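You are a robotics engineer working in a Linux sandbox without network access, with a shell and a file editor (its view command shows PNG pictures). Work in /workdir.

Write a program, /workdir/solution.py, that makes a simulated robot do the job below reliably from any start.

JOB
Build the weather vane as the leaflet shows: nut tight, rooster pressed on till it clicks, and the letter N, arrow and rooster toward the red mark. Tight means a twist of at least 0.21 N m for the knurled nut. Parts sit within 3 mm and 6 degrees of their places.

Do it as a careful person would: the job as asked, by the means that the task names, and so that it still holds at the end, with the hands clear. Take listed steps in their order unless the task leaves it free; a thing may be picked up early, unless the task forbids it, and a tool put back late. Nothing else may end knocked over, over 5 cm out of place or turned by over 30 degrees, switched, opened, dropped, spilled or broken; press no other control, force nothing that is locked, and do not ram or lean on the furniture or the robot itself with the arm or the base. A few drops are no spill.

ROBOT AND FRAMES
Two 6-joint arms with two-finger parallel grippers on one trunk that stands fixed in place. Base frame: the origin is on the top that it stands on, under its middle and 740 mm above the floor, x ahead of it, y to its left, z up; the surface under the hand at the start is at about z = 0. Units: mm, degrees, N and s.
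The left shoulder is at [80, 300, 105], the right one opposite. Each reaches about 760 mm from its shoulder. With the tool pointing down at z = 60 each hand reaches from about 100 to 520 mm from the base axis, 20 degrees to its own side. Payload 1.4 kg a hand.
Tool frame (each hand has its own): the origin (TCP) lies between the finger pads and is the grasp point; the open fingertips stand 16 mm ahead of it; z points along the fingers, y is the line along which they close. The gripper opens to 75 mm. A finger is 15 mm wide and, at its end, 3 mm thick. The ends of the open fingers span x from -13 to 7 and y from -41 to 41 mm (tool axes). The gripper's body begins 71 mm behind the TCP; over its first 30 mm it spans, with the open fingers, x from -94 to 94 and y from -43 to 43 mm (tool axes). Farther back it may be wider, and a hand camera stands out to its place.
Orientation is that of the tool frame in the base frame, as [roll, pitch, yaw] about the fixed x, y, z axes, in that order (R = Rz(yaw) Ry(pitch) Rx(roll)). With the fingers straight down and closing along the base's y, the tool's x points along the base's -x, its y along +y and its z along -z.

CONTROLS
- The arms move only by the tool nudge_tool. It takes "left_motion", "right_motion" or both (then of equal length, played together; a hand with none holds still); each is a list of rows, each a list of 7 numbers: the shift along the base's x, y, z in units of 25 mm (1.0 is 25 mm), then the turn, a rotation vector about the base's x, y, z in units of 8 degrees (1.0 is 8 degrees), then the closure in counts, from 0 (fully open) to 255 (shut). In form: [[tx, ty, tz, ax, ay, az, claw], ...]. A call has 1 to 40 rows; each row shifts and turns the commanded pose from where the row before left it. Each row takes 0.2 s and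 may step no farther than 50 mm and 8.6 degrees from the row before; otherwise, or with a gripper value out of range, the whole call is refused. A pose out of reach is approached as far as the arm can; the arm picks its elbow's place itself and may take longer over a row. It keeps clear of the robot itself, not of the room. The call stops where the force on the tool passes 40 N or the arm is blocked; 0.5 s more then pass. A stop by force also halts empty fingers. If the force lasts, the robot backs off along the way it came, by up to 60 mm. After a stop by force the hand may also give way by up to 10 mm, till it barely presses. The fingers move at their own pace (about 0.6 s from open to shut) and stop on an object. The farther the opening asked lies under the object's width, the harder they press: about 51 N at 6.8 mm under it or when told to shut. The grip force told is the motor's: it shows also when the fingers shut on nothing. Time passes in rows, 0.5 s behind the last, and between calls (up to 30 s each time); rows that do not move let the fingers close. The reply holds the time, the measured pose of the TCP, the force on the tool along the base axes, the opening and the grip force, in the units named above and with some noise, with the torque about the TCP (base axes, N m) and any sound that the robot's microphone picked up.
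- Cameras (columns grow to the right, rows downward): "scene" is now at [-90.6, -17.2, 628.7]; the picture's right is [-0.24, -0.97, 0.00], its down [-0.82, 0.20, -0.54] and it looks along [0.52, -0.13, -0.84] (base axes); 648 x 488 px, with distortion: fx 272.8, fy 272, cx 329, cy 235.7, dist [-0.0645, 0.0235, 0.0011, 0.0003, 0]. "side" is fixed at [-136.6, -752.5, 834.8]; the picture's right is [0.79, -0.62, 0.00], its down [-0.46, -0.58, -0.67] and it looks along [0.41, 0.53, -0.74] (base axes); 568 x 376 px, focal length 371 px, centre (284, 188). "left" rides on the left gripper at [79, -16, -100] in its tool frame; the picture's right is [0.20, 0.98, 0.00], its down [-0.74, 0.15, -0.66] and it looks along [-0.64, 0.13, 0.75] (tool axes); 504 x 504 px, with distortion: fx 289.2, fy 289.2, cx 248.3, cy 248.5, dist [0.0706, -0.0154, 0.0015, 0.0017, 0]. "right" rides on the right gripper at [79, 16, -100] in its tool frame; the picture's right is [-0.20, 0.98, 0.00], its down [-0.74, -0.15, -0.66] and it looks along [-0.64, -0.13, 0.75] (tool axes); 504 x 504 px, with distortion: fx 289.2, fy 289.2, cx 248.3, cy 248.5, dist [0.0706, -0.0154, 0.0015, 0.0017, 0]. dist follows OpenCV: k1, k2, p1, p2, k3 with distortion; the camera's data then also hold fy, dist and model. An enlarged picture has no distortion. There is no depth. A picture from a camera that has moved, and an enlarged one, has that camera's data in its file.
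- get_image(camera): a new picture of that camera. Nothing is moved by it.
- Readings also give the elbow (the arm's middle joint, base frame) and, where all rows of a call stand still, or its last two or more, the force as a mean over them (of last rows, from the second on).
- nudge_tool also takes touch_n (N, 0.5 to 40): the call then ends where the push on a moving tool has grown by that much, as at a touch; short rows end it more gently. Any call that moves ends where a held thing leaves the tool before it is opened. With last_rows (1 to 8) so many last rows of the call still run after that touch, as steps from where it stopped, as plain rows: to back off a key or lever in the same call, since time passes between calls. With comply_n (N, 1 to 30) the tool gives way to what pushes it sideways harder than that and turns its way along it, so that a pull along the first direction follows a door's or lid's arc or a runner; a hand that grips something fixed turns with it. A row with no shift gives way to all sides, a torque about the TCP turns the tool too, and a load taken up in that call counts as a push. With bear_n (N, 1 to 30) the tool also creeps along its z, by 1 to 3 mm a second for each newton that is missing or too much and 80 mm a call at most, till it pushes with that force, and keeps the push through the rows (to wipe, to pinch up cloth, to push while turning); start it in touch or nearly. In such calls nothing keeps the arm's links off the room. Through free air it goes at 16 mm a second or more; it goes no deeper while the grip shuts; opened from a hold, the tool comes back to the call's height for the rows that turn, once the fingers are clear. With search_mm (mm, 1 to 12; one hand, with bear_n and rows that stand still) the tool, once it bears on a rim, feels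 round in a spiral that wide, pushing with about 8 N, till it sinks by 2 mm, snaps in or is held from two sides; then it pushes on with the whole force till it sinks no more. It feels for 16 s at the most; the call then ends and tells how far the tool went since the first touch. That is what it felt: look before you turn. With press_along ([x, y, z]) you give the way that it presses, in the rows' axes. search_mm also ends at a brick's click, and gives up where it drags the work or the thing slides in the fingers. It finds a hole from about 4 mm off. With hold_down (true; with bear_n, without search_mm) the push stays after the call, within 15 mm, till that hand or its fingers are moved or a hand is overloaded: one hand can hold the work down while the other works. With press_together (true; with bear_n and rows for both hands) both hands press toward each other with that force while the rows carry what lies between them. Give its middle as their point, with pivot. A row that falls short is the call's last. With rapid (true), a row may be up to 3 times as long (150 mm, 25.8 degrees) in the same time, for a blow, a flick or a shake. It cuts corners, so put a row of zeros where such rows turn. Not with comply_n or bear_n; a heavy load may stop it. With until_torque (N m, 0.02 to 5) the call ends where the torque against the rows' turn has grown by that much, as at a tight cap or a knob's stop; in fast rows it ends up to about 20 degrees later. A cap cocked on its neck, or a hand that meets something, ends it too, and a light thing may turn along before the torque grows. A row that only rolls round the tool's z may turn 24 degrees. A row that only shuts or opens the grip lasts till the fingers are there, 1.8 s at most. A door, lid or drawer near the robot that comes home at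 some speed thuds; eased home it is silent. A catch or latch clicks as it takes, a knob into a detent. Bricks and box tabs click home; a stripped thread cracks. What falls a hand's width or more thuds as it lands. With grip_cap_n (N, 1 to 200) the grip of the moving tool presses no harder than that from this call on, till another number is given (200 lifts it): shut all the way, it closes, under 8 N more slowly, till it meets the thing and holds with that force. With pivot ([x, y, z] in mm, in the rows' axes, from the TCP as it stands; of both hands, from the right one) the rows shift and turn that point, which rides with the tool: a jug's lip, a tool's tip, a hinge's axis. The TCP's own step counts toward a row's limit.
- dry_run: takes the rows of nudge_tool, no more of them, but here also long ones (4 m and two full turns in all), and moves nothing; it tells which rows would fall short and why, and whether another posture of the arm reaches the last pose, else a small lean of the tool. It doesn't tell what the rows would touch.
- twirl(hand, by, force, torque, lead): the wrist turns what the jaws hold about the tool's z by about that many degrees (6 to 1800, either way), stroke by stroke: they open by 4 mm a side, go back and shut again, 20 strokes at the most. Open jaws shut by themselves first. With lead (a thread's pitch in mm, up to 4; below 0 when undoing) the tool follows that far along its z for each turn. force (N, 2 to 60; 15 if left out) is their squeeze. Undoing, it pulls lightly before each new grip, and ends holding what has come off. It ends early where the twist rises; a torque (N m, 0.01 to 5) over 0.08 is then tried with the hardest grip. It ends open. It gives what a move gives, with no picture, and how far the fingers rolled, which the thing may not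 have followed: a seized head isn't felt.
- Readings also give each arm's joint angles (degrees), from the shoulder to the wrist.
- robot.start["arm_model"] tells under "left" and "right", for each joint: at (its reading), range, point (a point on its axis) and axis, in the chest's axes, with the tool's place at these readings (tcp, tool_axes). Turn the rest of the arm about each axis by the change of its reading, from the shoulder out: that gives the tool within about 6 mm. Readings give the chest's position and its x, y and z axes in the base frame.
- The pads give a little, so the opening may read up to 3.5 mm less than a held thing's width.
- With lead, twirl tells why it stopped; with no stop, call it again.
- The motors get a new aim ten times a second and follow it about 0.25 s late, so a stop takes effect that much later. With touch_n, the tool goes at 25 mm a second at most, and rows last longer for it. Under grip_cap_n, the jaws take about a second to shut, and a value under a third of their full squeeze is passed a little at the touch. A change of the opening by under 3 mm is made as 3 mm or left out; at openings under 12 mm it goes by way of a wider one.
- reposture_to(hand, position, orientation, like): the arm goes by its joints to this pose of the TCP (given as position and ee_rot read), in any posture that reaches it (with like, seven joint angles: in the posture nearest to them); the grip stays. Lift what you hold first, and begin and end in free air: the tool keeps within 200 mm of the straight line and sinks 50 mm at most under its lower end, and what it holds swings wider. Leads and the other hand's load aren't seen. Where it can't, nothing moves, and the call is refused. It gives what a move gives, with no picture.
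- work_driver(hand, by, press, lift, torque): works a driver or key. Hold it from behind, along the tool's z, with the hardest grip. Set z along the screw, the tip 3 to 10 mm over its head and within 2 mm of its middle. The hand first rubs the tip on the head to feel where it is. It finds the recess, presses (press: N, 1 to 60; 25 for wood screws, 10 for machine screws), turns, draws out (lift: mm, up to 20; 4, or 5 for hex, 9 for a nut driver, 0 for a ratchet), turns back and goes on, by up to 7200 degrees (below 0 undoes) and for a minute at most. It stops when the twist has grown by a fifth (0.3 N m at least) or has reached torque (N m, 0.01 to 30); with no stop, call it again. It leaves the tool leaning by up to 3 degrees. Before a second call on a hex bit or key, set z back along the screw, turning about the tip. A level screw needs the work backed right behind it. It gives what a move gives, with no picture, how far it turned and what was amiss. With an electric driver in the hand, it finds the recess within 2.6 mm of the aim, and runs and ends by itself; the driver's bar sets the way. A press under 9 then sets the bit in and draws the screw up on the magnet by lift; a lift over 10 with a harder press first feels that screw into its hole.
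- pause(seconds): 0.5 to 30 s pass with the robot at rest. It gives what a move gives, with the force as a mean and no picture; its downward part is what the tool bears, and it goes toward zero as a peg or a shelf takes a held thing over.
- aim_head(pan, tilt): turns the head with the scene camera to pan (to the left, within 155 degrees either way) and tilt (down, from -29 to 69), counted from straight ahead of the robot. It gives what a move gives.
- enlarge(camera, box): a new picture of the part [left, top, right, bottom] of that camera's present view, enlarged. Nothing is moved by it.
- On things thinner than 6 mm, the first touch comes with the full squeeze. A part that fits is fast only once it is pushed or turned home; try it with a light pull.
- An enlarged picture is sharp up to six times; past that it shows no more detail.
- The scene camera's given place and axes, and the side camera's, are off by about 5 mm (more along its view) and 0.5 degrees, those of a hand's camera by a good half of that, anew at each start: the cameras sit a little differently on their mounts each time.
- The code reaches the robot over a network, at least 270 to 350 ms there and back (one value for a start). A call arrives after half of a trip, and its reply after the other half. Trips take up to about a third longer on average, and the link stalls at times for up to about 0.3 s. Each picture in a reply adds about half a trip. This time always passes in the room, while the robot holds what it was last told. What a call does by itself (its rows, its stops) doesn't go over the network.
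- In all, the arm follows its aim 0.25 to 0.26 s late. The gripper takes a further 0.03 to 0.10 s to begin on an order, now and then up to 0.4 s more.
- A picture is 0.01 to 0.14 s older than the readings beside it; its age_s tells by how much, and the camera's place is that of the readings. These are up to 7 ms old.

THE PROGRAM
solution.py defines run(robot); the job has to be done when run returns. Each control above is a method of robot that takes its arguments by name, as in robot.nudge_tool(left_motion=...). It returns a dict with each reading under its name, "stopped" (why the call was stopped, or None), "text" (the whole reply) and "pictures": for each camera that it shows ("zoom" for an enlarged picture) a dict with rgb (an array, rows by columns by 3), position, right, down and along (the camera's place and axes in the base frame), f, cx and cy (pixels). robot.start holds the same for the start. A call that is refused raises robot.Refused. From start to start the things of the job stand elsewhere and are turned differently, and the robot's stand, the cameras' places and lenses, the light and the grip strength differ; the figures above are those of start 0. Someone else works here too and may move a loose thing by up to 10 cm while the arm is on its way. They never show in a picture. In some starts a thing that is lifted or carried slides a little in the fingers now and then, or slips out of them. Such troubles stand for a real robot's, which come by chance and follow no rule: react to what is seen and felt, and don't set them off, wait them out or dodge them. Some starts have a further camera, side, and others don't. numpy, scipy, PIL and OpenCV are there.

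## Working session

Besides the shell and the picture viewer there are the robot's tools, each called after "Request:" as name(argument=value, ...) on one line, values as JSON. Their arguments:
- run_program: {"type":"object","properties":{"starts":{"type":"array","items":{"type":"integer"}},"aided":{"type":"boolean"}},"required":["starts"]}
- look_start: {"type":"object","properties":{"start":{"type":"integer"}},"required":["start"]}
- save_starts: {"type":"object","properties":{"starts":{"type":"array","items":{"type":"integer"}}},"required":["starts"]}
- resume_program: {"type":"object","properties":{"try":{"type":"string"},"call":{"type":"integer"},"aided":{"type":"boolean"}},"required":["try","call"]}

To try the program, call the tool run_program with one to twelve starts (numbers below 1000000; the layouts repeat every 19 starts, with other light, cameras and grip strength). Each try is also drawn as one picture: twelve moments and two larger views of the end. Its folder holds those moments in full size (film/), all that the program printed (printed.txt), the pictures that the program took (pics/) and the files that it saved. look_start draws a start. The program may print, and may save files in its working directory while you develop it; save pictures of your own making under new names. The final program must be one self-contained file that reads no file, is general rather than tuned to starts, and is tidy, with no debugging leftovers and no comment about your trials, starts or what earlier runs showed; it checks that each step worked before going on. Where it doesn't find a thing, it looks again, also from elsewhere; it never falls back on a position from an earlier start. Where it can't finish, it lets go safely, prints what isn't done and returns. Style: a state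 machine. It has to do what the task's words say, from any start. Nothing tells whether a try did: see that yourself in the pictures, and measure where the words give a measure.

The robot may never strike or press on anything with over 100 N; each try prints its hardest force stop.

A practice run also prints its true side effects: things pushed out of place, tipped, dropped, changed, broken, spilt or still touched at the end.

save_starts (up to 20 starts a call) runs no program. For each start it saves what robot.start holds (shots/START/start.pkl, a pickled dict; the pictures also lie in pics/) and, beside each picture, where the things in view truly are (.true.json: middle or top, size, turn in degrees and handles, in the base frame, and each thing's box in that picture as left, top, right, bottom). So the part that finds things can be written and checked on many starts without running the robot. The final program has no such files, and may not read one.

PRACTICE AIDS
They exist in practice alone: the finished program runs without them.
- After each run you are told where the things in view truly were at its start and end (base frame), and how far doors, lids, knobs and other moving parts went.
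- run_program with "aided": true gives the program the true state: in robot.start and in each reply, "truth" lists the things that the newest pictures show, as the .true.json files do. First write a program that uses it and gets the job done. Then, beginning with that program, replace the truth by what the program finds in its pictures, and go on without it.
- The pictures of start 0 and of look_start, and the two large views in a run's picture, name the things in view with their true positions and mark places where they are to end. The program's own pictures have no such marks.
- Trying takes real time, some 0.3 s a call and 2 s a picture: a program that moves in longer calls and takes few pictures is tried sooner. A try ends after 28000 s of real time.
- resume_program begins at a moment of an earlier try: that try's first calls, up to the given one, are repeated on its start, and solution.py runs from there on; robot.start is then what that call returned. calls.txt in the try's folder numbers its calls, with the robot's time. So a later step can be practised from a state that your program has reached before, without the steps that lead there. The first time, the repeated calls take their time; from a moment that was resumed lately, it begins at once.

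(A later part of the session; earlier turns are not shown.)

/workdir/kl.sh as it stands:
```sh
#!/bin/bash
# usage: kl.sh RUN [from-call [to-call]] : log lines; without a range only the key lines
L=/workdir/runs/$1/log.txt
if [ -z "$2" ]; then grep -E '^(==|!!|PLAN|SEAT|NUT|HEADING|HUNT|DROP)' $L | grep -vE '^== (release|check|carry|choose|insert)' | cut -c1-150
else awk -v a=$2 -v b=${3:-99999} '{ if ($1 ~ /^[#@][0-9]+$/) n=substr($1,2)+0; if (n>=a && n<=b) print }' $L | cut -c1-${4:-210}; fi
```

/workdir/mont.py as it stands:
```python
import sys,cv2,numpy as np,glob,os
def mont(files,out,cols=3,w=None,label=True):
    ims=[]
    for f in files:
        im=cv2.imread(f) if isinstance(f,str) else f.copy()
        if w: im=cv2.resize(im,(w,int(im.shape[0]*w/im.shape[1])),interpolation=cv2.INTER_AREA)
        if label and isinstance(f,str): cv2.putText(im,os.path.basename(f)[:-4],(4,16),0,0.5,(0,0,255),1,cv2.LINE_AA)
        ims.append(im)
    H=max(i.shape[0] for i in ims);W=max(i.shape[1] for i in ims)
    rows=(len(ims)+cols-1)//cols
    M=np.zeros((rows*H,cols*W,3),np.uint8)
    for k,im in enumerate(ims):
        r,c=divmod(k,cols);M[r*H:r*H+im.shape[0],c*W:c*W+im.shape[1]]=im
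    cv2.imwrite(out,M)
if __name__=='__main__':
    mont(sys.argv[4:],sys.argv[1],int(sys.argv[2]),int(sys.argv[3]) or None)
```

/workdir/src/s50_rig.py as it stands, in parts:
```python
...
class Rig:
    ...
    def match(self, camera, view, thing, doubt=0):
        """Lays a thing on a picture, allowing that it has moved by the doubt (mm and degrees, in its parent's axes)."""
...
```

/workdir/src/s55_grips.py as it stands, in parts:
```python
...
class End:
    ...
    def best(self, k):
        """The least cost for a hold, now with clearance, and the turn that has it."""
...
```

```bash
cd /workdir && ./kl.sh 039_start100 337 400 160 | grep -vE '^ @.* (rooster|holder) .*cpu0.0$' | cut -c1-160 | head -100
```

```text
 @337 cross found 0.88 n169 off[-0.7 -0.8 1.7 -0.2 0.2 -0.7] sd[0.4 0.6 1.3 0.4 0.4 0.2] cpu0.0
 @337 W found 0.81 n324 off[-0.1 0.4 -1.6 -0.6 -0.9 -0.4] sd[0.6 1. 1.9 1.4 2.5 1.4] cpu0.1
SEAT W [-0.09 -0.13 -0.08 -0.09 -0.48 -0.9 ] mast -0.4 cross -0.6
== choose W call 337 t614 real594
== choose E call 337 t614 real594
== pick E call 337 t614 real594
#338 t616.8 r n4 d[-15.1 0.4 23.6 0.1 0. 0. ] c192 -> p[389.6, -247.5, 242.2] F[1.2, -0.7, -1.0] M[0.01, -0.05, 0.03] gap18.5/0 
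#339 t619.7 r n10 d[-133. -209.8 59.4 -4.2 -9.2 -37.4] c0 -> p[256.9, -458.0, 301.8] F[0.9, 0.0, 0.3] M[-0.04, -0.03, 0.01] gap75.0/0 
PLAN E left tilt 28 w 6 cost 2.6 turn 0 skew 0 -> holder rest [326. -67. 43.]
#340 t623.3 l n11 d[-166.3 70.4 -81.1 36.8 -6.2 -9.3] c153 -> p[245.8, -24.2, 111.4] F[-1.3, 2.8, -1.1] M[-0.08, 0.03, -0.02] gap30.0/0 
 @341 holder found 0.92 n133 off[-0.9 1.5 1.2 0.7 -0.1 0.3] sd[1.9 1.5 2. 0.3 0.5 0.4] cpu0.1
 @341 E found 0.84 n389 off[-0.5 0.1 -0.3 -0.1 -0.4 -0.3] sd[0.4 0.7 1.2 0.3 0.3 0.3] cpu0.0
#342 t626.1 l n6 d[ -4.2 -18.1 -37.3 0.6 0.2 -0.2] c153 -> p[241.4, -41.8, 74.8] F[-0.4, -0.2, 1.1] M[0.04, 0.02, 0.02] gap30.0/0 
 @343 E found 0.92 n392 off[-0.1 0.1 -0.2 -0.1 0. -0.2] sd[0.3 0.4 0.9 0.3 0.2 0.2] cpu0.0
#344 t628.8 l n5 d[ -1. -11.7 -21.7 0.1 -0.2 0. ] c153 -> p[241.2, -53.5, 52.9] F[0.0, 1.7, 1.3] M[0.0, 0.05, -0.01] gap30.0/0 
#345 t629.8 l n1 d[-0.7 -1.3 0.4 0. -0.2 0. ] c153 -> p[240.1, -54.2, 53.0] F[-1.1, 1.6, -0.5] M[0.03, -0.01, 0.0] gap30.0/0 
#346 t631.1 l n1 d[0. 0. 0. 0. 0. 0.] c255 {'grip_cap_n': 200} -> p[240.9, -54.6, 53.5] F[-0.92, 1.67, -0.21] M[-0.01, 0.0, 0.02] gap5.0/57 
#347 t633.6 l n8 d[ 0.5 -0.5 29.6 0. -0.3 -0.1] c255 -> p[240.5, -55.7, 80.4] F[0.2, -1.1, -2.0] M[-0.01, 0.03, -0.02] gap5.0/58 
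== carry E call 347 t634 real607
 @348 E found 0.89 n236 off[ 0.3 -0.7 -1.6 -0.1 0.4 -0.4] sd[0.8 0.8 1.3 1.5 0.8 0.8] cpu0.1
LOAD True [-1.54 0.44 -0.2 0.05 -0.11 0.41]
PLAN E left tilt 28 w 6 cost 0.1 turn 0 skew None -> holder rest [325. -68. 43.]
#349 t636.0 l n4 d[ 2.4 16.4 30.8 -0.1 0. 0. ] c255 -> p[243.4, -39.0, 111.3] F[0.8, -3.1, -0.7] M[-0.01, -0.04, 0.03] gap5.0/57 
#350 t640.5 l n18 d[ 89.6 -19.5 -16.8 3.5 -3.7 74.1] c255 -> p[331.7, -57.5, 97.3] F[0.0, -0.5, 0.2] M[0.03, -0.01, -0.01] gap5.0/57 
== insert E call 351 t640 real615
 @352 holder found 0.88 n389 off[ 4.7 1.6 1. -0.1 -0.2 -0.5] sd[1.4 1.3 3.1 0.2 0.4 0.4] cpu0.1
 @353 holder found 0.80 n222 off[-0.1 1.4 -1.1 0. 0.1 0.2] sd[2. 1.5 2.1 0.3 0.4 0.3] cpu0.1
 @353 E found 0.56 n236 off[ 0.3 0.1 -0.1 -0.2 0.3 -0. ] sd[0.2 0.3 0.9 0.5 0.3 0.3] cpu0.0
 @353 E found 0.58 n153 off[ 1.9 0.1 -9.4 22. 7. 1.4] sd[0.7 2.5 2.6 4. 1.6 1.6] cpu0.1
OFF E [-0.57 0.88 26.4 0.04 -0.13 -0.26] grip [ 0.01 0.13 -0.04 -0.13 -0.08 -0.16]
#354 t645.2 l n2 d[-0.2 -0.8 -9.4 0. 0.1 0.3] c255 -> p[332.0, -58.0, 93.5] F[-0.8, 0.2, 12.5] M[0.09, 0.03, 0.04] gap5.0/57 
#355 t646.5 l n2 d[ 0.6 -0.9 -5.7 0.2 0.3 0.4] c255 -> p[332.2, -58.1, 92.1] F[-5.1, 2.0, 18.5] M[0.16, 0.03, 0.05] gap5.0/57 
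!! TROUBLE insert E call 355 Trouble('something is in the way of the left hand')
== recover E call 355 t646 real620
#356 t647.6 r n1 d[-0. -0.7 0.2 -0.1 -0.2 -0.3] c0 -> p[256.7, -458.0, 301.8] F[0.5, -0.1, -0.1] M[0.0, -0.02, 0.01] gap75.0/0 
#357 t649.1 l n3 d[-1.2 1.5 10. -0.6 -0.6 -0.6] c255 -> p[331.6, -58.0, 93.8] F[-0.9, -1.8, 6.3] M[0.08, -0.04, 0.0] gap5.0/57 
== carry E call 357 t649 real623
 @358 E found 0.58 n236 off[ 0.1 0.1 -0.2 -0.1 0.3 -0.2] sd[0.2 0.3 0.9 0.5 0.3 0.2] cpu0.0
 @358 E found 0.61 n164 off[ 1.3 7.2 -8.5 2.2 4.3 1.2] sd[0.7 2.5 2.6 4. 1.6 1.6] cpu0.1
LOAD True [-1.66 0.63 -0.05 0.07 -0.24 0.84]
PLAN E left tilt 27 w 6 cost 0.1 turn 0 skew None -> holder rest [326. -68. 43.]
#359 t651.5 l n4 d[-11.8 5.9 24.7 0. -0. 0. ] c255 -> p[319.7, -52.4, 113.1] F[0.5, -0.7, -0.8] M[-0.08, -0.04, -0.03] gap5.0/57 
#360 t653.2 l n4 d[ 13.5 -6.8 -17.5 0.7 0.2 0.1] c255 -> p[333.4, -57.7, 99.5] F[-0.1, 0.0, 2.1] M[0.02, 0.01, 0.03] gap5.0/57 
#361 t657.4 r n16 d[-12.7 260.2 -95.1 -1.4 13.1 99.8] c0 -> p[243.5, -197.9, 206.5] F[1.3, -0.5, 1.2] M[0.02, 0.0, -0.02] gap75.0/0 
== insert E call 361 t657 real630
 @362 holder found 0.54 n337 off[ 1.2 -0.1 -3.5 0.4 0.3 0.3] sd[2.2 2. 2.4 0.3 0.4 0.3] cpu0.1
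 @362 holder found 0.54 n340 off[ 1.2 0.1 -4.3 0.5 0.3 0.4] sd[4.5 2.4 4.5 1.1 3.8 1.6] cpu0.1
 @362 E found 0.13 n279 off[ 3.5 -0.2 3.8 -0.8 -0.4 -1.5] sd[0.9 0.9 2. 0.4 0.4 0.5] cpu0.0
 @362 E found 0.15 n278 off[ 3. 1.1 -0.1 -4.1 -0.1 -3.3] sd[2.6 2.6 2.2 1.8 1.8 3.8] cpu0.1
 @363 E found 0.57 n236 off[ 0.1 0. -0.1 -0.1 0.1 0. ] sd[0.1 0.3 0.8 0.5 0.2 0.2] cpu0.0
 @363 E found 0.56 n215 off[1.1 5.7 0.5 0.6 2.5 3.7] sd[0.7 2.5 2.6 4. 1.6 1.6] cpu0.1
OFF E [ 0.44 1.97 27.89 0.18 -0.22 0.05] grip [ 0.08 0.02 -0.1 -0.05 -0.05 -0.05]
#364 t660.6 l n3 d[ -1.6 -1.4 -10.9 -0.1 0.3 -0. ] c255 -> p[332.2, -58.1, 93.6] F[-0.9, -0.3, 11.3] M[0.09, 0.03, 0.08] gap5.0/57 
#365 t661.9 l n2 d[ 0.7 -1.3 -5.9 -0. 0.7 0.1] c255 -> p[332.7, -58.4, 92.3] F[-5.8, 4.4, 17.1] M[0.16, 0.01, -0.01] gap5.0/57 
!! TROUBLE insert E call 365 Trouble('something is in the way of the left hand')
== recover E call 365 t662 real636
#366 t663.1 r n1 d[-0.6 -0.1 -0.3 0.3 0.1 -0.5] c0 -> p[242.8, -197.8, 206.7] F[2.0, -0.6, 2.0] M[0.01, -0.01, 0.02] gap75.0/0 
#367 t664.6 l n3 d[-0.8 2.3 10.3 0.4 -0.9 -0.1] c255 -> p[332.0, -59.1, 94.4] F[-2.7, 3.7, 1.5] M[0.02, -0.03, -0.01] gap5.0/57 
== carry E call 367 t665 real639
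 @368 E found 0.59 n236 off[ 0. 0.1 -0. -0. 0.2 0. ] sd[0.1 0.3 0.8 0.4 0.2 0.2] cpu0.0
 @368 E found 0.58 n160 off[ 1.3 5.9 -7. 5.5 4.5 2.5] sd[0.7 2.5 2.6 4. 1.6 1.6] cpu0.1
LOAD True [-1.76 0.67 0.04 0.11 -0.3 0.98]
PLAN E left tilt 27 w 6 cost 0.1 turn 0 skew None -> holder rest [326. -68. 43.]
#369 t669.4 r n16 d[ 13.4 -259.6 95.1 1.3 -12.5 -99. ] c0 -> p[256.4, -456.9, 302.4] F[-0.9, 1.8, 1.1] M[0.0, -0.02, -0.02] gap75.0/0 
#370 t671.0 l n3 d[-8.7 4.1 18.6 0. -0. 0. ] c255 -> p[323.1, -55.6, 109.5] F[2.1, -3.6, 0.6] M[-0.02, -0.01, -0.01] gap5.0/57 
#371 t675.1 l n16 d[ 7.6 -4.2 -14.2 -4.2 3. -59.7] c255 -> p[329.8, -58.3, 96.7] F[3.5, -2.2, 1.0] M[0.03, 0.07, 0.03] gap5.0/57 
#372 t679.4 r n16 d[-94.3 369.1 -95.8 10.8 9.9 56. ] c0 -> p[162.2, -90.3, 205.7] F[-0.3, 0.0, 0.1] M[-0.03, 0.01, -0.02] gap75.0/0 
== insert E call 372 t679 real652
 @373 holder found 0.85 n236 off[-0.8 0.8 0.6 0.2 0.2 -0. ] sd[2. 1.8 2.2 0.3 0.3 0.3] cpu0.1
 @373 E found 0.15 n255 off[ 2. -0.1 3. -0.2 0.1 -0.4] sd[1.6 1.5 2.1 0.4 0.4 0.5] cpu0.0
 @373 E found 0.19 n262 off[ 4.1 -0.6 3.5 -3.1 1.1 -4.3] sd[2.9 2.8 2.3 1.5 1.9 3.9] cpu0.1
 @374 holder found 0.72 n211 off[ 0.2 1.2 0.2 0.2 -0.3 -0. ] sd[1.6 1.5 1.6 0.3 0.3 0.3] cpu0.1
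 @374 holder found 0.73 n211 off[ 0.4 1.2 0.2 0.2 -0.5 -0. ] sd[4.3 2.2 4.1 1.1 3.7 1.8] cpu0.1
 @374 E found 0.52 n236 off[ 0.1 0.1 -0.3 -0.1 -0.1 -0. ] sd[0.1 0.2 0.8 0.4 0.2 0.2] cpu0.0
 @374 E found 0.54 n152 off[ 1.2 6.2 -3. 1.5 3.3 3. ] sd[0.7 2.5 2.6 4. 1.6 1.6] cpu0.1
 @376 holder found 0.73 n394 off[ 0. -0. 0.4 0. 0.1 0.1] sd[4. 1.6 4.2 1.1 3.8 1.6] cpu0.1
 @376 E found 0.13 n246 off[ 1.3 0.9 0.9 -0.1 -0.1 -0.4] sd[0.8 0.8 1.5 0.3 0.3 0.5] cpu0.1
 @376 E found 0.84 n419 off[ -5.3 -12.2 4.5 0.4 -8. -22.4] sd[ 7.5 7.2 3.1 4.5 5.6 11.5] cpu0.1
 @377 E found 0.69 n354 off[ 0.7 -0.9 0.1 0.3 2.8 -1.4] sd[1.2 0.8 0.8 0.4 1. 0.8] cpu0.1
 @377 E found 0.69 n332 off[ 0.8 2.7 -14.4 -1.6 4.6 -1.7] sd[ 2.5 7.5 7.5 11.8 4.9 4.8] cpu0.1
OFF E [ 2.47 -0.49 11.56 -0.51 -23.36 2.45] grip [ 13.04 0.59 12.04 -1.14 -23.17 -1.92]
#379 t687.4 l n7 d[-4.3 -3.2 -0.2 23.2 2.1 -3. ] c255 -> p[326.7, -61.1, 96.9] F[-1.6, 3.3, 0.5] M[-0.14, 0.01, 0.0] gap5.0/57 
#380 t688.6 l n2 d[-0.9 -1.8 -0.8 2.9 1.1 -0.5] c255 -> p[326.1, -60.3, 96.3] F[-1.3, 3.6, 4.0] M[-0.34, -0.01, 0.02] gap5.0/57 
#381 t690.0 l n2 d[-0.3 -2.6 -0.2 2.3 1.3 -0.4] c255 -> p[325.8, -59.7, 96.0] F[2.4, -1.8, 10.5] M[-0.06, 0.02, 0.02] gap5.0/57 
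 @382 E found 0.86 n414 off[-1. 1.6 0. -0.1 -0.8 -0.1] sd[1.5 1.5 1.9 0.4 0.5 0.4] cpu0.1
 @383 holder found 0.84 n229 off[-0.3 0.5 -0.7 0.2 -0.6 0. ] sd[1. 0.8 0.9 0.3 0.3 0.3] cpu0.1
 @383 E found 0.84 n353 off[-0.3 -0. -0.2 -0.1 -0.1 -0. ] sd[0.2 0.3 0.7 0.3 0.3 0.3] cpu0.0
OFF E [-9.48 -2.96 12.26 1.25 -2.9 -0.07] grip [ 13.14 0.43 11.86 -0.96 -23.39 -1.5 ]
#384 t692.7 l n2 d[-1.6 -0.5 1.5 2.7 1.5 0.1] c255 -> p[325.1, -59.1, 96.0] F[3.6, -2.8, 11.6] M[-0.08, 0.07, 0.07] gap5.0/57 
#385 t694.0 l n2 d[-0.7 -2.1 1.5 2.3 1.8 0.2] c255 -> p[324.4, -58.6, 95.7] F[1.7, 1.7, 8.9] M[-0.39, -0.09, 0.06] gap5.0/57 
#386 t695.3 l n2 d[ 0. -2.6 1.8 1.9 1.8 0.1] c255 -> p[324.1, -58.4, 95.2] F[-2.3, 5.8, 7.6] M[-0.49, -0.07, 0.05] gap5.0/57 
 @387 holder found 0.93 n207 off[ 0.3 -0.6 1.1 0.1 -0. -0.1] sd[0.4 0.7 1.4 0.2 0.2 0.2] cpu0.1
 @387 E found 0.87 n420 off[-0.1 1.1 -0.2 -0.1 -0.3 0. ] sd[0.4 0.6 1.5 0.3 0.3 0.2] cpu0.0
 @388 E found 0.84 n351 off[-0.1 -0. -0.1 -0.1 0. 0. ] sd[0.2 0.3 0.7 0.2 0.2 0.2] cpu0.0
OFF E [-11.51 -3.63 12.35 1.78 -2.09 -0.26] grip [ 13.18 0.37 11.78 -0.94 -23.44 -1.33]
#389 t698.0 l n2 d[-0.3 -1.9 1.8 1.8 1.9 0.3] c255 -> p[324.0, -57.5, 95.2] F[-1.3, 3.6, 10.4] M[-0.15, -0.09, 0.04] gap5.0/57 
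#390 t699.3 l n2 d[ 0.2 -3.7 1.8 1.6 1.8 0.3] c255 -> p[323.7, -57.5, 95.1] F[2.3, -2.5, 15.5] M[0.0, -0.04, 0.02] gap5.0/58 
#391 t700.5 l n2 d[ 0.5 -3.7 1.9 1.9 2. 0.3] c255 -> p[323.9, -57.1, 94.9] F[2.2, -2.1, 16.6] M[0.02, -0.06, 0.01] gap5.0/57 
!! TROUBLE insert E call 391 Trouble('something is in the way of the left hand')
== recover E call 391 t700 real693
```

```bash
cd /workdir && R=runs/039_start100/ov; python3 mont.py v/a.png 3 440 $R/0343.jpg $R/0348.jpg $R/0353.jpg $R/0362.jpg $R/0376.jpg $R/0383.jpg
```

```text
(no output)
```

View /workdir/v/a.png

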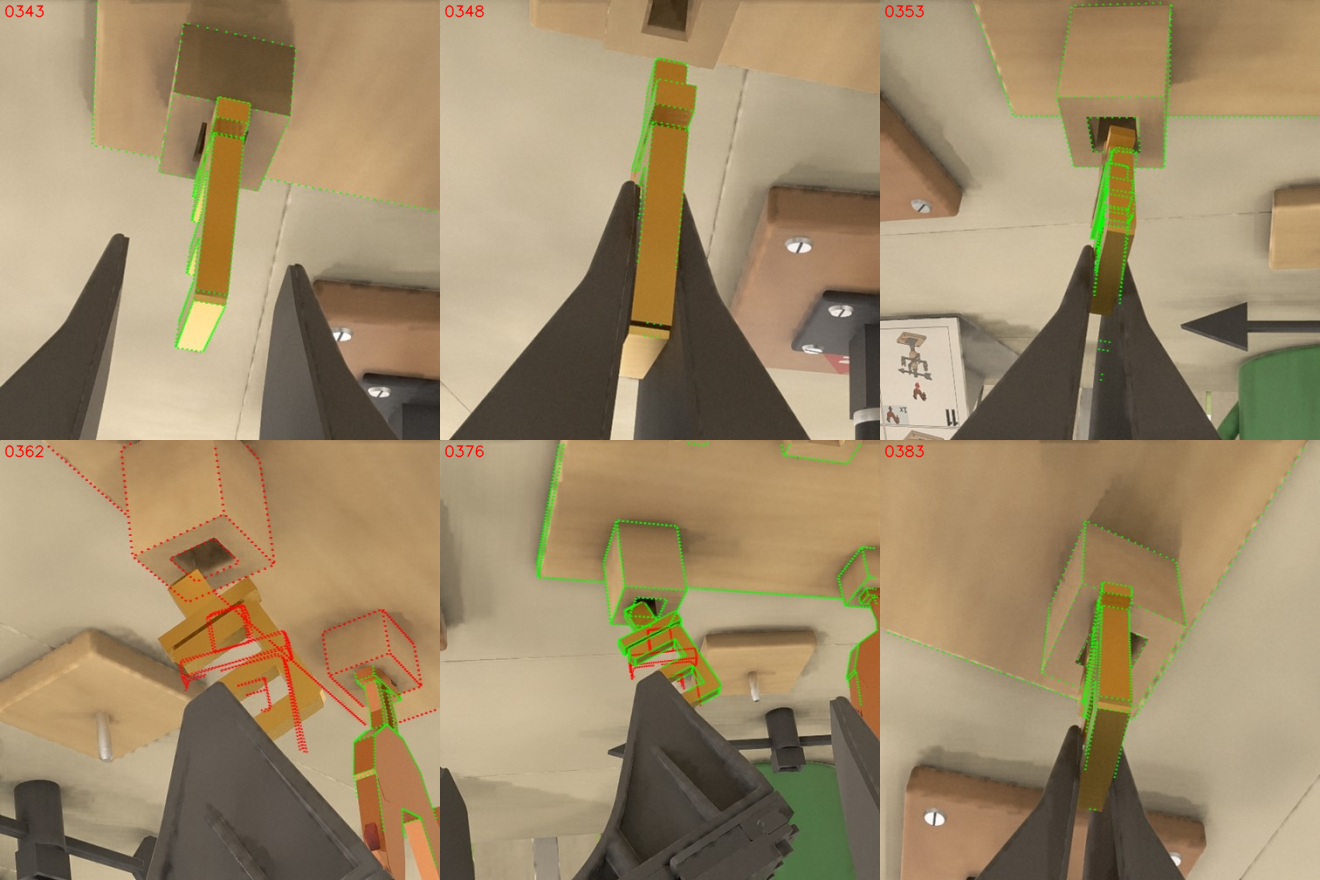

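```bash
cd /workdir && cat > dev/st1.py <<'E'
import sys,re,glob,collections,numpy as np
rows=[]
for f in sorted(glob.glob('runs/03[2-9]*/log.txt')+glob.glob('runs/0[4-9]*/log.txt')+glob.glob('runs/1*/log.txt')):
    if '033_' in f or '034_start41' in f: continue
    state=part=None;best={}
    for l in open(f):
        m=re.match(r'== (\w+) (.*?) call',l)
        if m: state,part=m.groups()
        m=re.match(r' @(\d+) (.*?) +found ([\d.]+) n(\d+).*sd\[(.*)\]',l)
        if m and state in('insert','carry','set_down') and m.group(2)==part:
            k=(f.split('/')[1],int(m.group(1)),part,state);sd=np.array(m.group(5).split(),float)
            if k not in best: best[k]=[0,int(m.group(4))]
            best[k][0]=max(best[k][0],float(m.group(3)))
    rows+=[(k,v) for k,v in best.items()]
f=np.array([v[0] for k,v in rows if v[1]>=25])
print(len(f),np.histogram(f,[0,.3,.4,.5,.55,.6,.65,.7,.75,.8,.9,1.01])[0])
d=collections.defaultdict(list)
for k,v in rows:
    if v[0]<0.68 and v[1]>=25: d[k[0],k[2]].append('%d:%.2f/%d'%(k[1],v[0],v[1]))
for k,v in d.items(): print(k,' '.join(v)[:170])
E
python3 dev/st1.py
```

```text
1094 [  3   2   2   4   4   2  23  39 118 574 323]
('032_start38', 'W') 417:0.67/348
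('032_start39', 'S') 188:0.65/341 189:0.66/233 192:0.62/302
('032_start39', 'W') 258:0.65/283
('032_start40', 'W') 401:0.66/260 406:0.65/258
('034_start42', 'cross') 306:0.67/318
('034_start42', 'S') 410:0.67/185
('034_start42', 'W') 577:0.38/195 578:0.44/192
('039_start100', 'mast') 65:0.53/238 66:0.51/238
('039_start100', 'S') 258:0.65/256
('039_start100', 'W') 323:0.59/359 329:0.66/335
('039_start100', 'E') 353:0.58/236 358:0.61/236 362:0.15/279 363:0.57/236 368:0.59/236 373:0.19/255 374:0.54/236
('039_start100', 'small ball') 521:0.39/215
('039_start96', 'S') 191:0.66/328 196:0.66/311
('039_start96', 'E') 272:0.44/397
('039_start98', 'N') 217:0.52/401 218:0.67/399 223:0.28/387
('039_start99', 'W') 303:0.67/175
```

```bash
cd /workdir && R=runs/039_start; python3 mont.py v/a.png 3 440 ${R}100/ov/0065.jpg ${R}100/ov/0323.jpg ${R}100/ov/0521.jpg ${R}96/ov/0272.jpg ${R}98/ov/0217.jpg ${R}98/ov/0223.jpg; ./kl.sh 039_start100 519 524 150; ./kl.sh 039_start99 128 146 150 | grep -v '^#' | tail -32
```

```text
#519 t946.8 r n1 d[0. 0. 0. 0. 0. 0.] c255 {'grip_cap_n': 200} -> p[266.6, -692.2, 34.4] F[-0.58, 0.52, 1.06] M[0.04, 0.03, -0.01] gap37.6/56 
#520 t949.6 r n7 d[ 1.4 -1.8 17.8 -0.4 -0.4 0.1] c255 -> p[267.5, -693.9, 51.1] F[-0.2, 0.8, -0.8] M[-0.01, 0.0, -0.04] gap36.1/57 
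== carry small ball call 520 t950 real927
 @521 small ball found 0.24 n215 off[ 0.4 1.9 -8.7 1.5 1.2 2.7] sd[0.8 0.7 1.1 1.5 2.7 1.2] cpu0.1
 @521 small ball found 0.39 n104 off[ 1.1 3.2 -4.2 9.9 -1.9 3.9] sd[1.1 2.6 2.7 4.2 3.1 2. ] cpu0.1
 @522 small ball found 0.23 n213 off[-0.2 2.3 -6.1 1.8 0.6 2.1] sd[0.8 0.7 1.1 1.5 2.7 1.2] cpu0.0
 @522 small ball found 0.97 n228 off[ -2.3 -14.1 2.6 -1. -5.6 -0.4] sd[ 2.3 7.4 7.5 11.9 5.5 4.9] cpu0.1
LOAD True [ -1.33 0.1 -14.45 -1.92 -0.05 -5.42]
PLAN small ball right tilt 34 w 40 cost 0.1 turn 90 skew None -> mast final [ 335. -256. 161.]
#523 t954.6 r n7 d[-21.7 42.9 69. 0. -0. 0. ] c255 -> p[245.6, -651.8, 118.8] F[0.2, -1.9, -1.8] M[-0.05, -0.01, -0.02] gap36.1/57 
#524 t961.1 r n40 d[ 91.5 401.1 183.3 -0.4 2.7 68.2] c255 -> p[379.5, -379.5, 275.1] F[0.6, -0.8, -1.1] M[0.01, 0.04, 0.03] gap0.0/44 heard: thud | st
!! TROUBLE carry small ball call 524 Trouble('the small ball slipped out of the fingers')
== recover small ball call 524 t961 real938
== insert sleeve call 130 t225 real199
 @131 mast found 0.85 n90 off[ 2.4 2.3 -0.1 -0.5 -0.1 0.3] sd[2.1 1.8 2.1 0.8 0.9 0.4] cpu0.1
 @131 sleeve found 0.96 n74 off[ 0. -0.4 0.7 -0.1 -0.1 0.2] sd[1.7 1.6 2.1 0.5 0.8 0.5] cpu0.0
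 @132 mast found 0.61 n144 off[-3. 0.4 -0.1 0. -0.8 -0.2] sd[1.6 1.1 1.2 0.4 0.9 0.6] cpu0.1
 @132 sleeve found 0.93 n180 off[-0. 0.1 -0.5 0.1 -0. 0. ] sd[0.2 0.2 0.7 0.3 0.8 0.3] cpu0.0
OFF sleeve [ -1.49 2.09 182.05 0.42 0.17 0.79] grip [ 0.13 0.02 -0.24 0.02 0.03 -0.01]
 @134 mast found 0.71 n138 off[ 0.2 0.4 1. -0.1 0.5 0.3] sd[0.4 1.2 1.5 0.4 0.7 0.3] cpu0.0
 @134 sleeve found 0.92 n71 off[-0.3 0.1 0.4 -0. -0. 0. ] sd[0.4 0.6 1.4 0.4 0.8 0.3] cpu0.0
 @135 mast found 0.59 n162 off[-0. 0.3 -0.3 0.1 -0.2 0.1] sd[0.5 0.9 0.9 0.3 0.7 0.2] cpu0.0
 @135 sleeve found 0.92 n180 off[ 0. 0.1 -0.3 0. -0. 0. ] sd[0.2 0.2 0.6 0.2 0.8 0.2] cpu0.0
OFF sleeve [ 0.16 -0.41 175.06 -0.2 0.03 -0.21] grip [ 0.18 0.03 -0.34 0.01 0.08 0. ]
 @138 mast found 0.70 n141 off[ 0.1 0.3 0.1 -0.1 0.4 0.2] sd[0.3 1.1 1.3 0.3 0.6 0.2] cpu0.0
 @138 sleeve found 0.96 n72 off[ 0.3 -0.2 0.4 -0.1 -0. 0.1] sd[0.3 0.5 1.3 0.4 0.8 0.3] cpu0.0
 @139 mast found 0.53 n154 off[ 0.3 2.4 -2.1 0.1 -0. -0. ] sd[0.5 0.9 0.8 0.3 0.6 0.2] cpu0.0
 @139 sleeve found 0.93 n181 off[ 0. 0.1 -0.2 0. -0. 0. ] sd[0.1 0.2 0.6 0.2 0.8 0.2] cpu0.0
OFF sleeve [ -0.46 0.56 174.29 0.01 -0.14 -0.36] grip [ 0.2 0.02 -0.38 -0. 0.08 0.01]
 @141 sleeve found 1.00 n29 off[ 1.5 -0.1 -0.2 0. -0. -0. ] sd[1.3 1.4 1.7 0.4 0.8 0.4] cpu0.1
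 @142 base found 0.76 n67 off[ 1.5 0.7 0.1 -0. -0. 0.3] sd[1.2 0.8 0.9 0.3 0.3 0.3] cpu0.1
 @142 mast found 0.55 n235 off[-0.9 -0.3 0.6 1.1 -0.1 0.2] sd[0.5 0.5 0.7 0.7 1.1 0.7] cpu0.1
 @142 sleeve found 0.86 n148 off[-0. 0.1 -0.3 -0.1 0. -0.1] sd[0.1 0.2 0.6 0.2 0.8 0.2] cpu0.0
 @144 sleeve found 0.96 n25 off[ 0.2 0.2 0.2 0. 0. -0. ] sd[0.4 1. 1.2 0.3 0.8 0.3] cpu0.0
 @145 base found 0.87 n294 off[-1.1 -1. 3. 0.1 -0.1 -0. ] sd[0.4 0.7 0.7 0.2 0.2 0.2] cpu0.0
 @145 mast found 0.31 n322 off[ 0.2 0.4 -1.7 -0.3 0.8 0.3] sd[0.5 0.7 0.8 0.7 1.1 0.7] cpu0.1
 @145 sleeve found 0.78 n150 off[ 0. 0.1 -0.5 0.1 -0. -0. ] sd[0.1 0.2 0.6 0.2 0.8 0.2] cpu0.0
 @145 sleeve found 0.79 n152 off[ 0. 0.1 -1. 0.9 2.9 -0.3] sd[ 2.1 7.4 7.5 11.8 4.9 4.7] cpu0.1
!! TROUBLE insert sleeve call 146 Trouble('the mast is not to be seen')
== recover sleeve call 146 t238 real225
```

View /workdir/v/a.png

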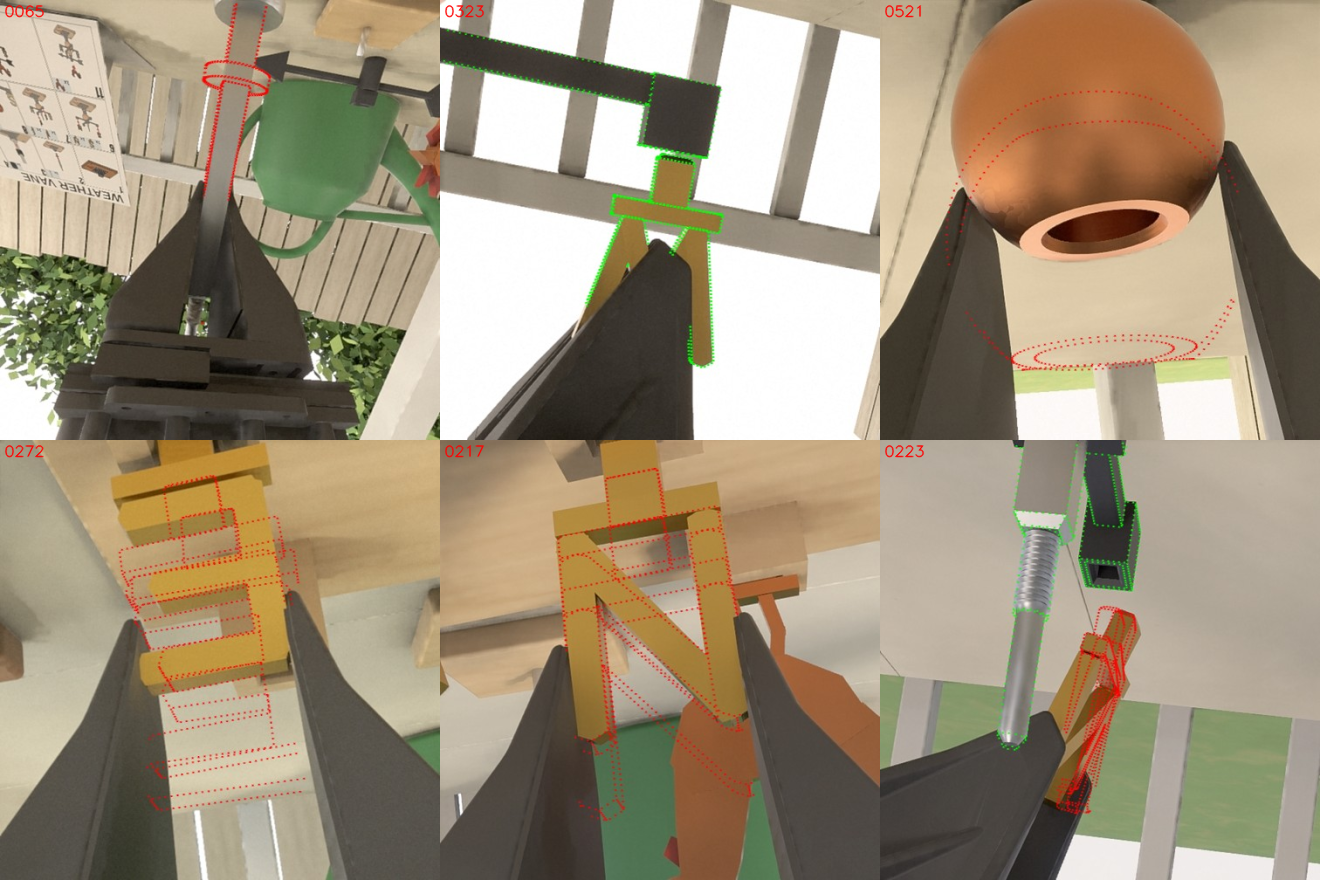

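```bash
cd /workdir && R=runs/039_start99; python3 mont.py v/a.png 4 330 $R/ov/0134.jpg $R/ov/0139.jpg $R/ov/0142.jpg $R/ov/0145.jpg $R/m/0134.png $R/m/0139.png $R/m/0142.png $R/m/0145.png; ./kl.sh 039_start96 | grep -A8 -B3 '^!!' | cut -c1-120
```

```text
== pick sleeve call 70 t126 real106
PLAN sleeve right tilt 46 w 28 cost 3.6 turn 120 skew 0 -> mast final [ 340. -153. 60.]
PLAN sleeve right tilt 49 w 28 cost 3.1 turn 120 skew None -> mast final [ 340. -153. 60.]
!! TROUBLE carry sleeve call 83 Trouble('the sleeve slipped out of the fingers')
== recover sleeve call 83 t170 real150
== find sleeve call 85 t173 real151
HUNT site call 92 2 [ 499. -394. 0.] 0.95 [ 497. -395. 1.] up [-0. -0. 1.] yaw 40
HUNT site call 94 3 [ 499. -394. 0.] 0.95 [ 497. -396. 1.] up [-0. 0. 1.] yaw 111
HUNT sure True [ 496.8 -395.7 0.1] up [-0. 0. 1.] low -0.0
== pick sleeve call 95 t195 real190
PLAN sleeve right tilt 34 w 28 cost 4.1 turn 120 skew 0 -> mast final [ 340. -153. 60.]
PLAN sleeve right tilt 34 w 28 cost 4.1 turn 120 skew None -> mast final [ 340. -153. 60.]
```

View /workdir/v/a.png

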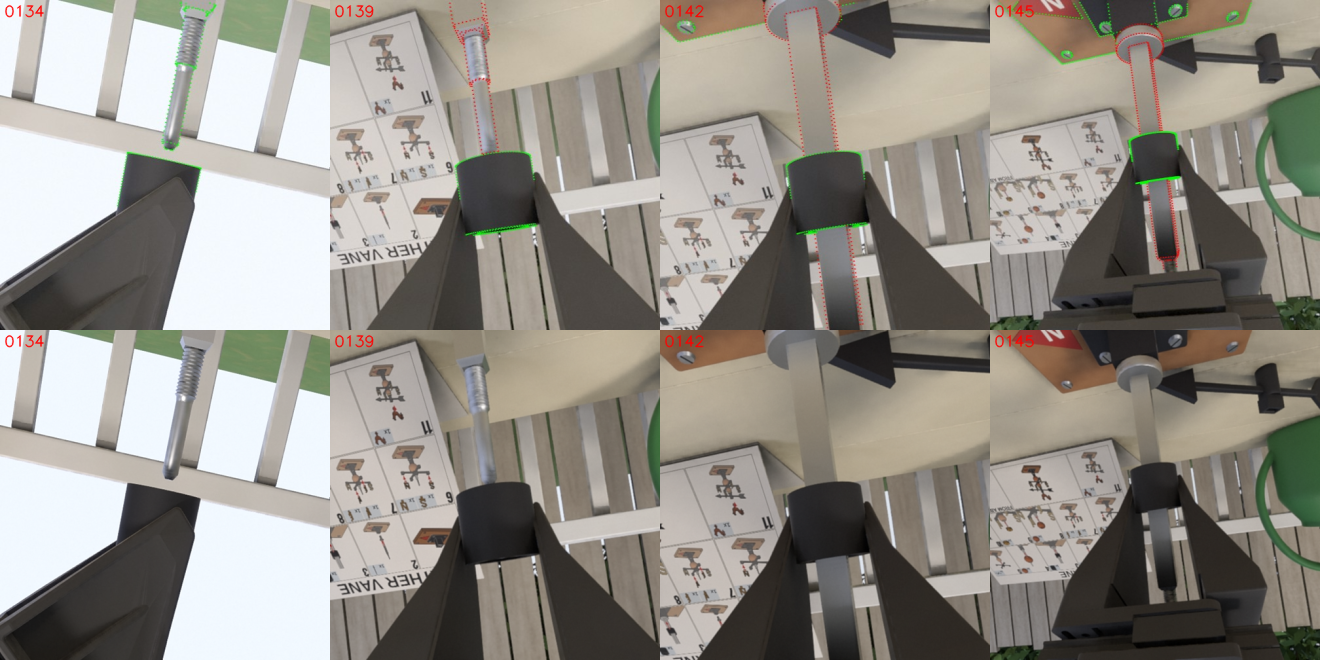

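```bash
cd /workdir && wc -l src/*.py && ls runs | tail -5
```

```text
    18 src/s00_head.py
   168 src/s10_geom.py
   239 src/s20_shape.py
   127 src/s25_parts.py
   226 src/s30_vision.py
   125 src/s32_detect.py
   224 src/s35_belief.py
   150 src/s40_plan.py
   198 src/s50_rig.py
   436 src/s55_grips.py
   151 src/s58_search.py
   161 src/s59_hunt.py
   203 src/s60_skills.py
   220 src/s65_turn.py
   251 src/s70_job.py
  2897 total
038_start42
039_start100
039_start96
039_start98
039_start99
```

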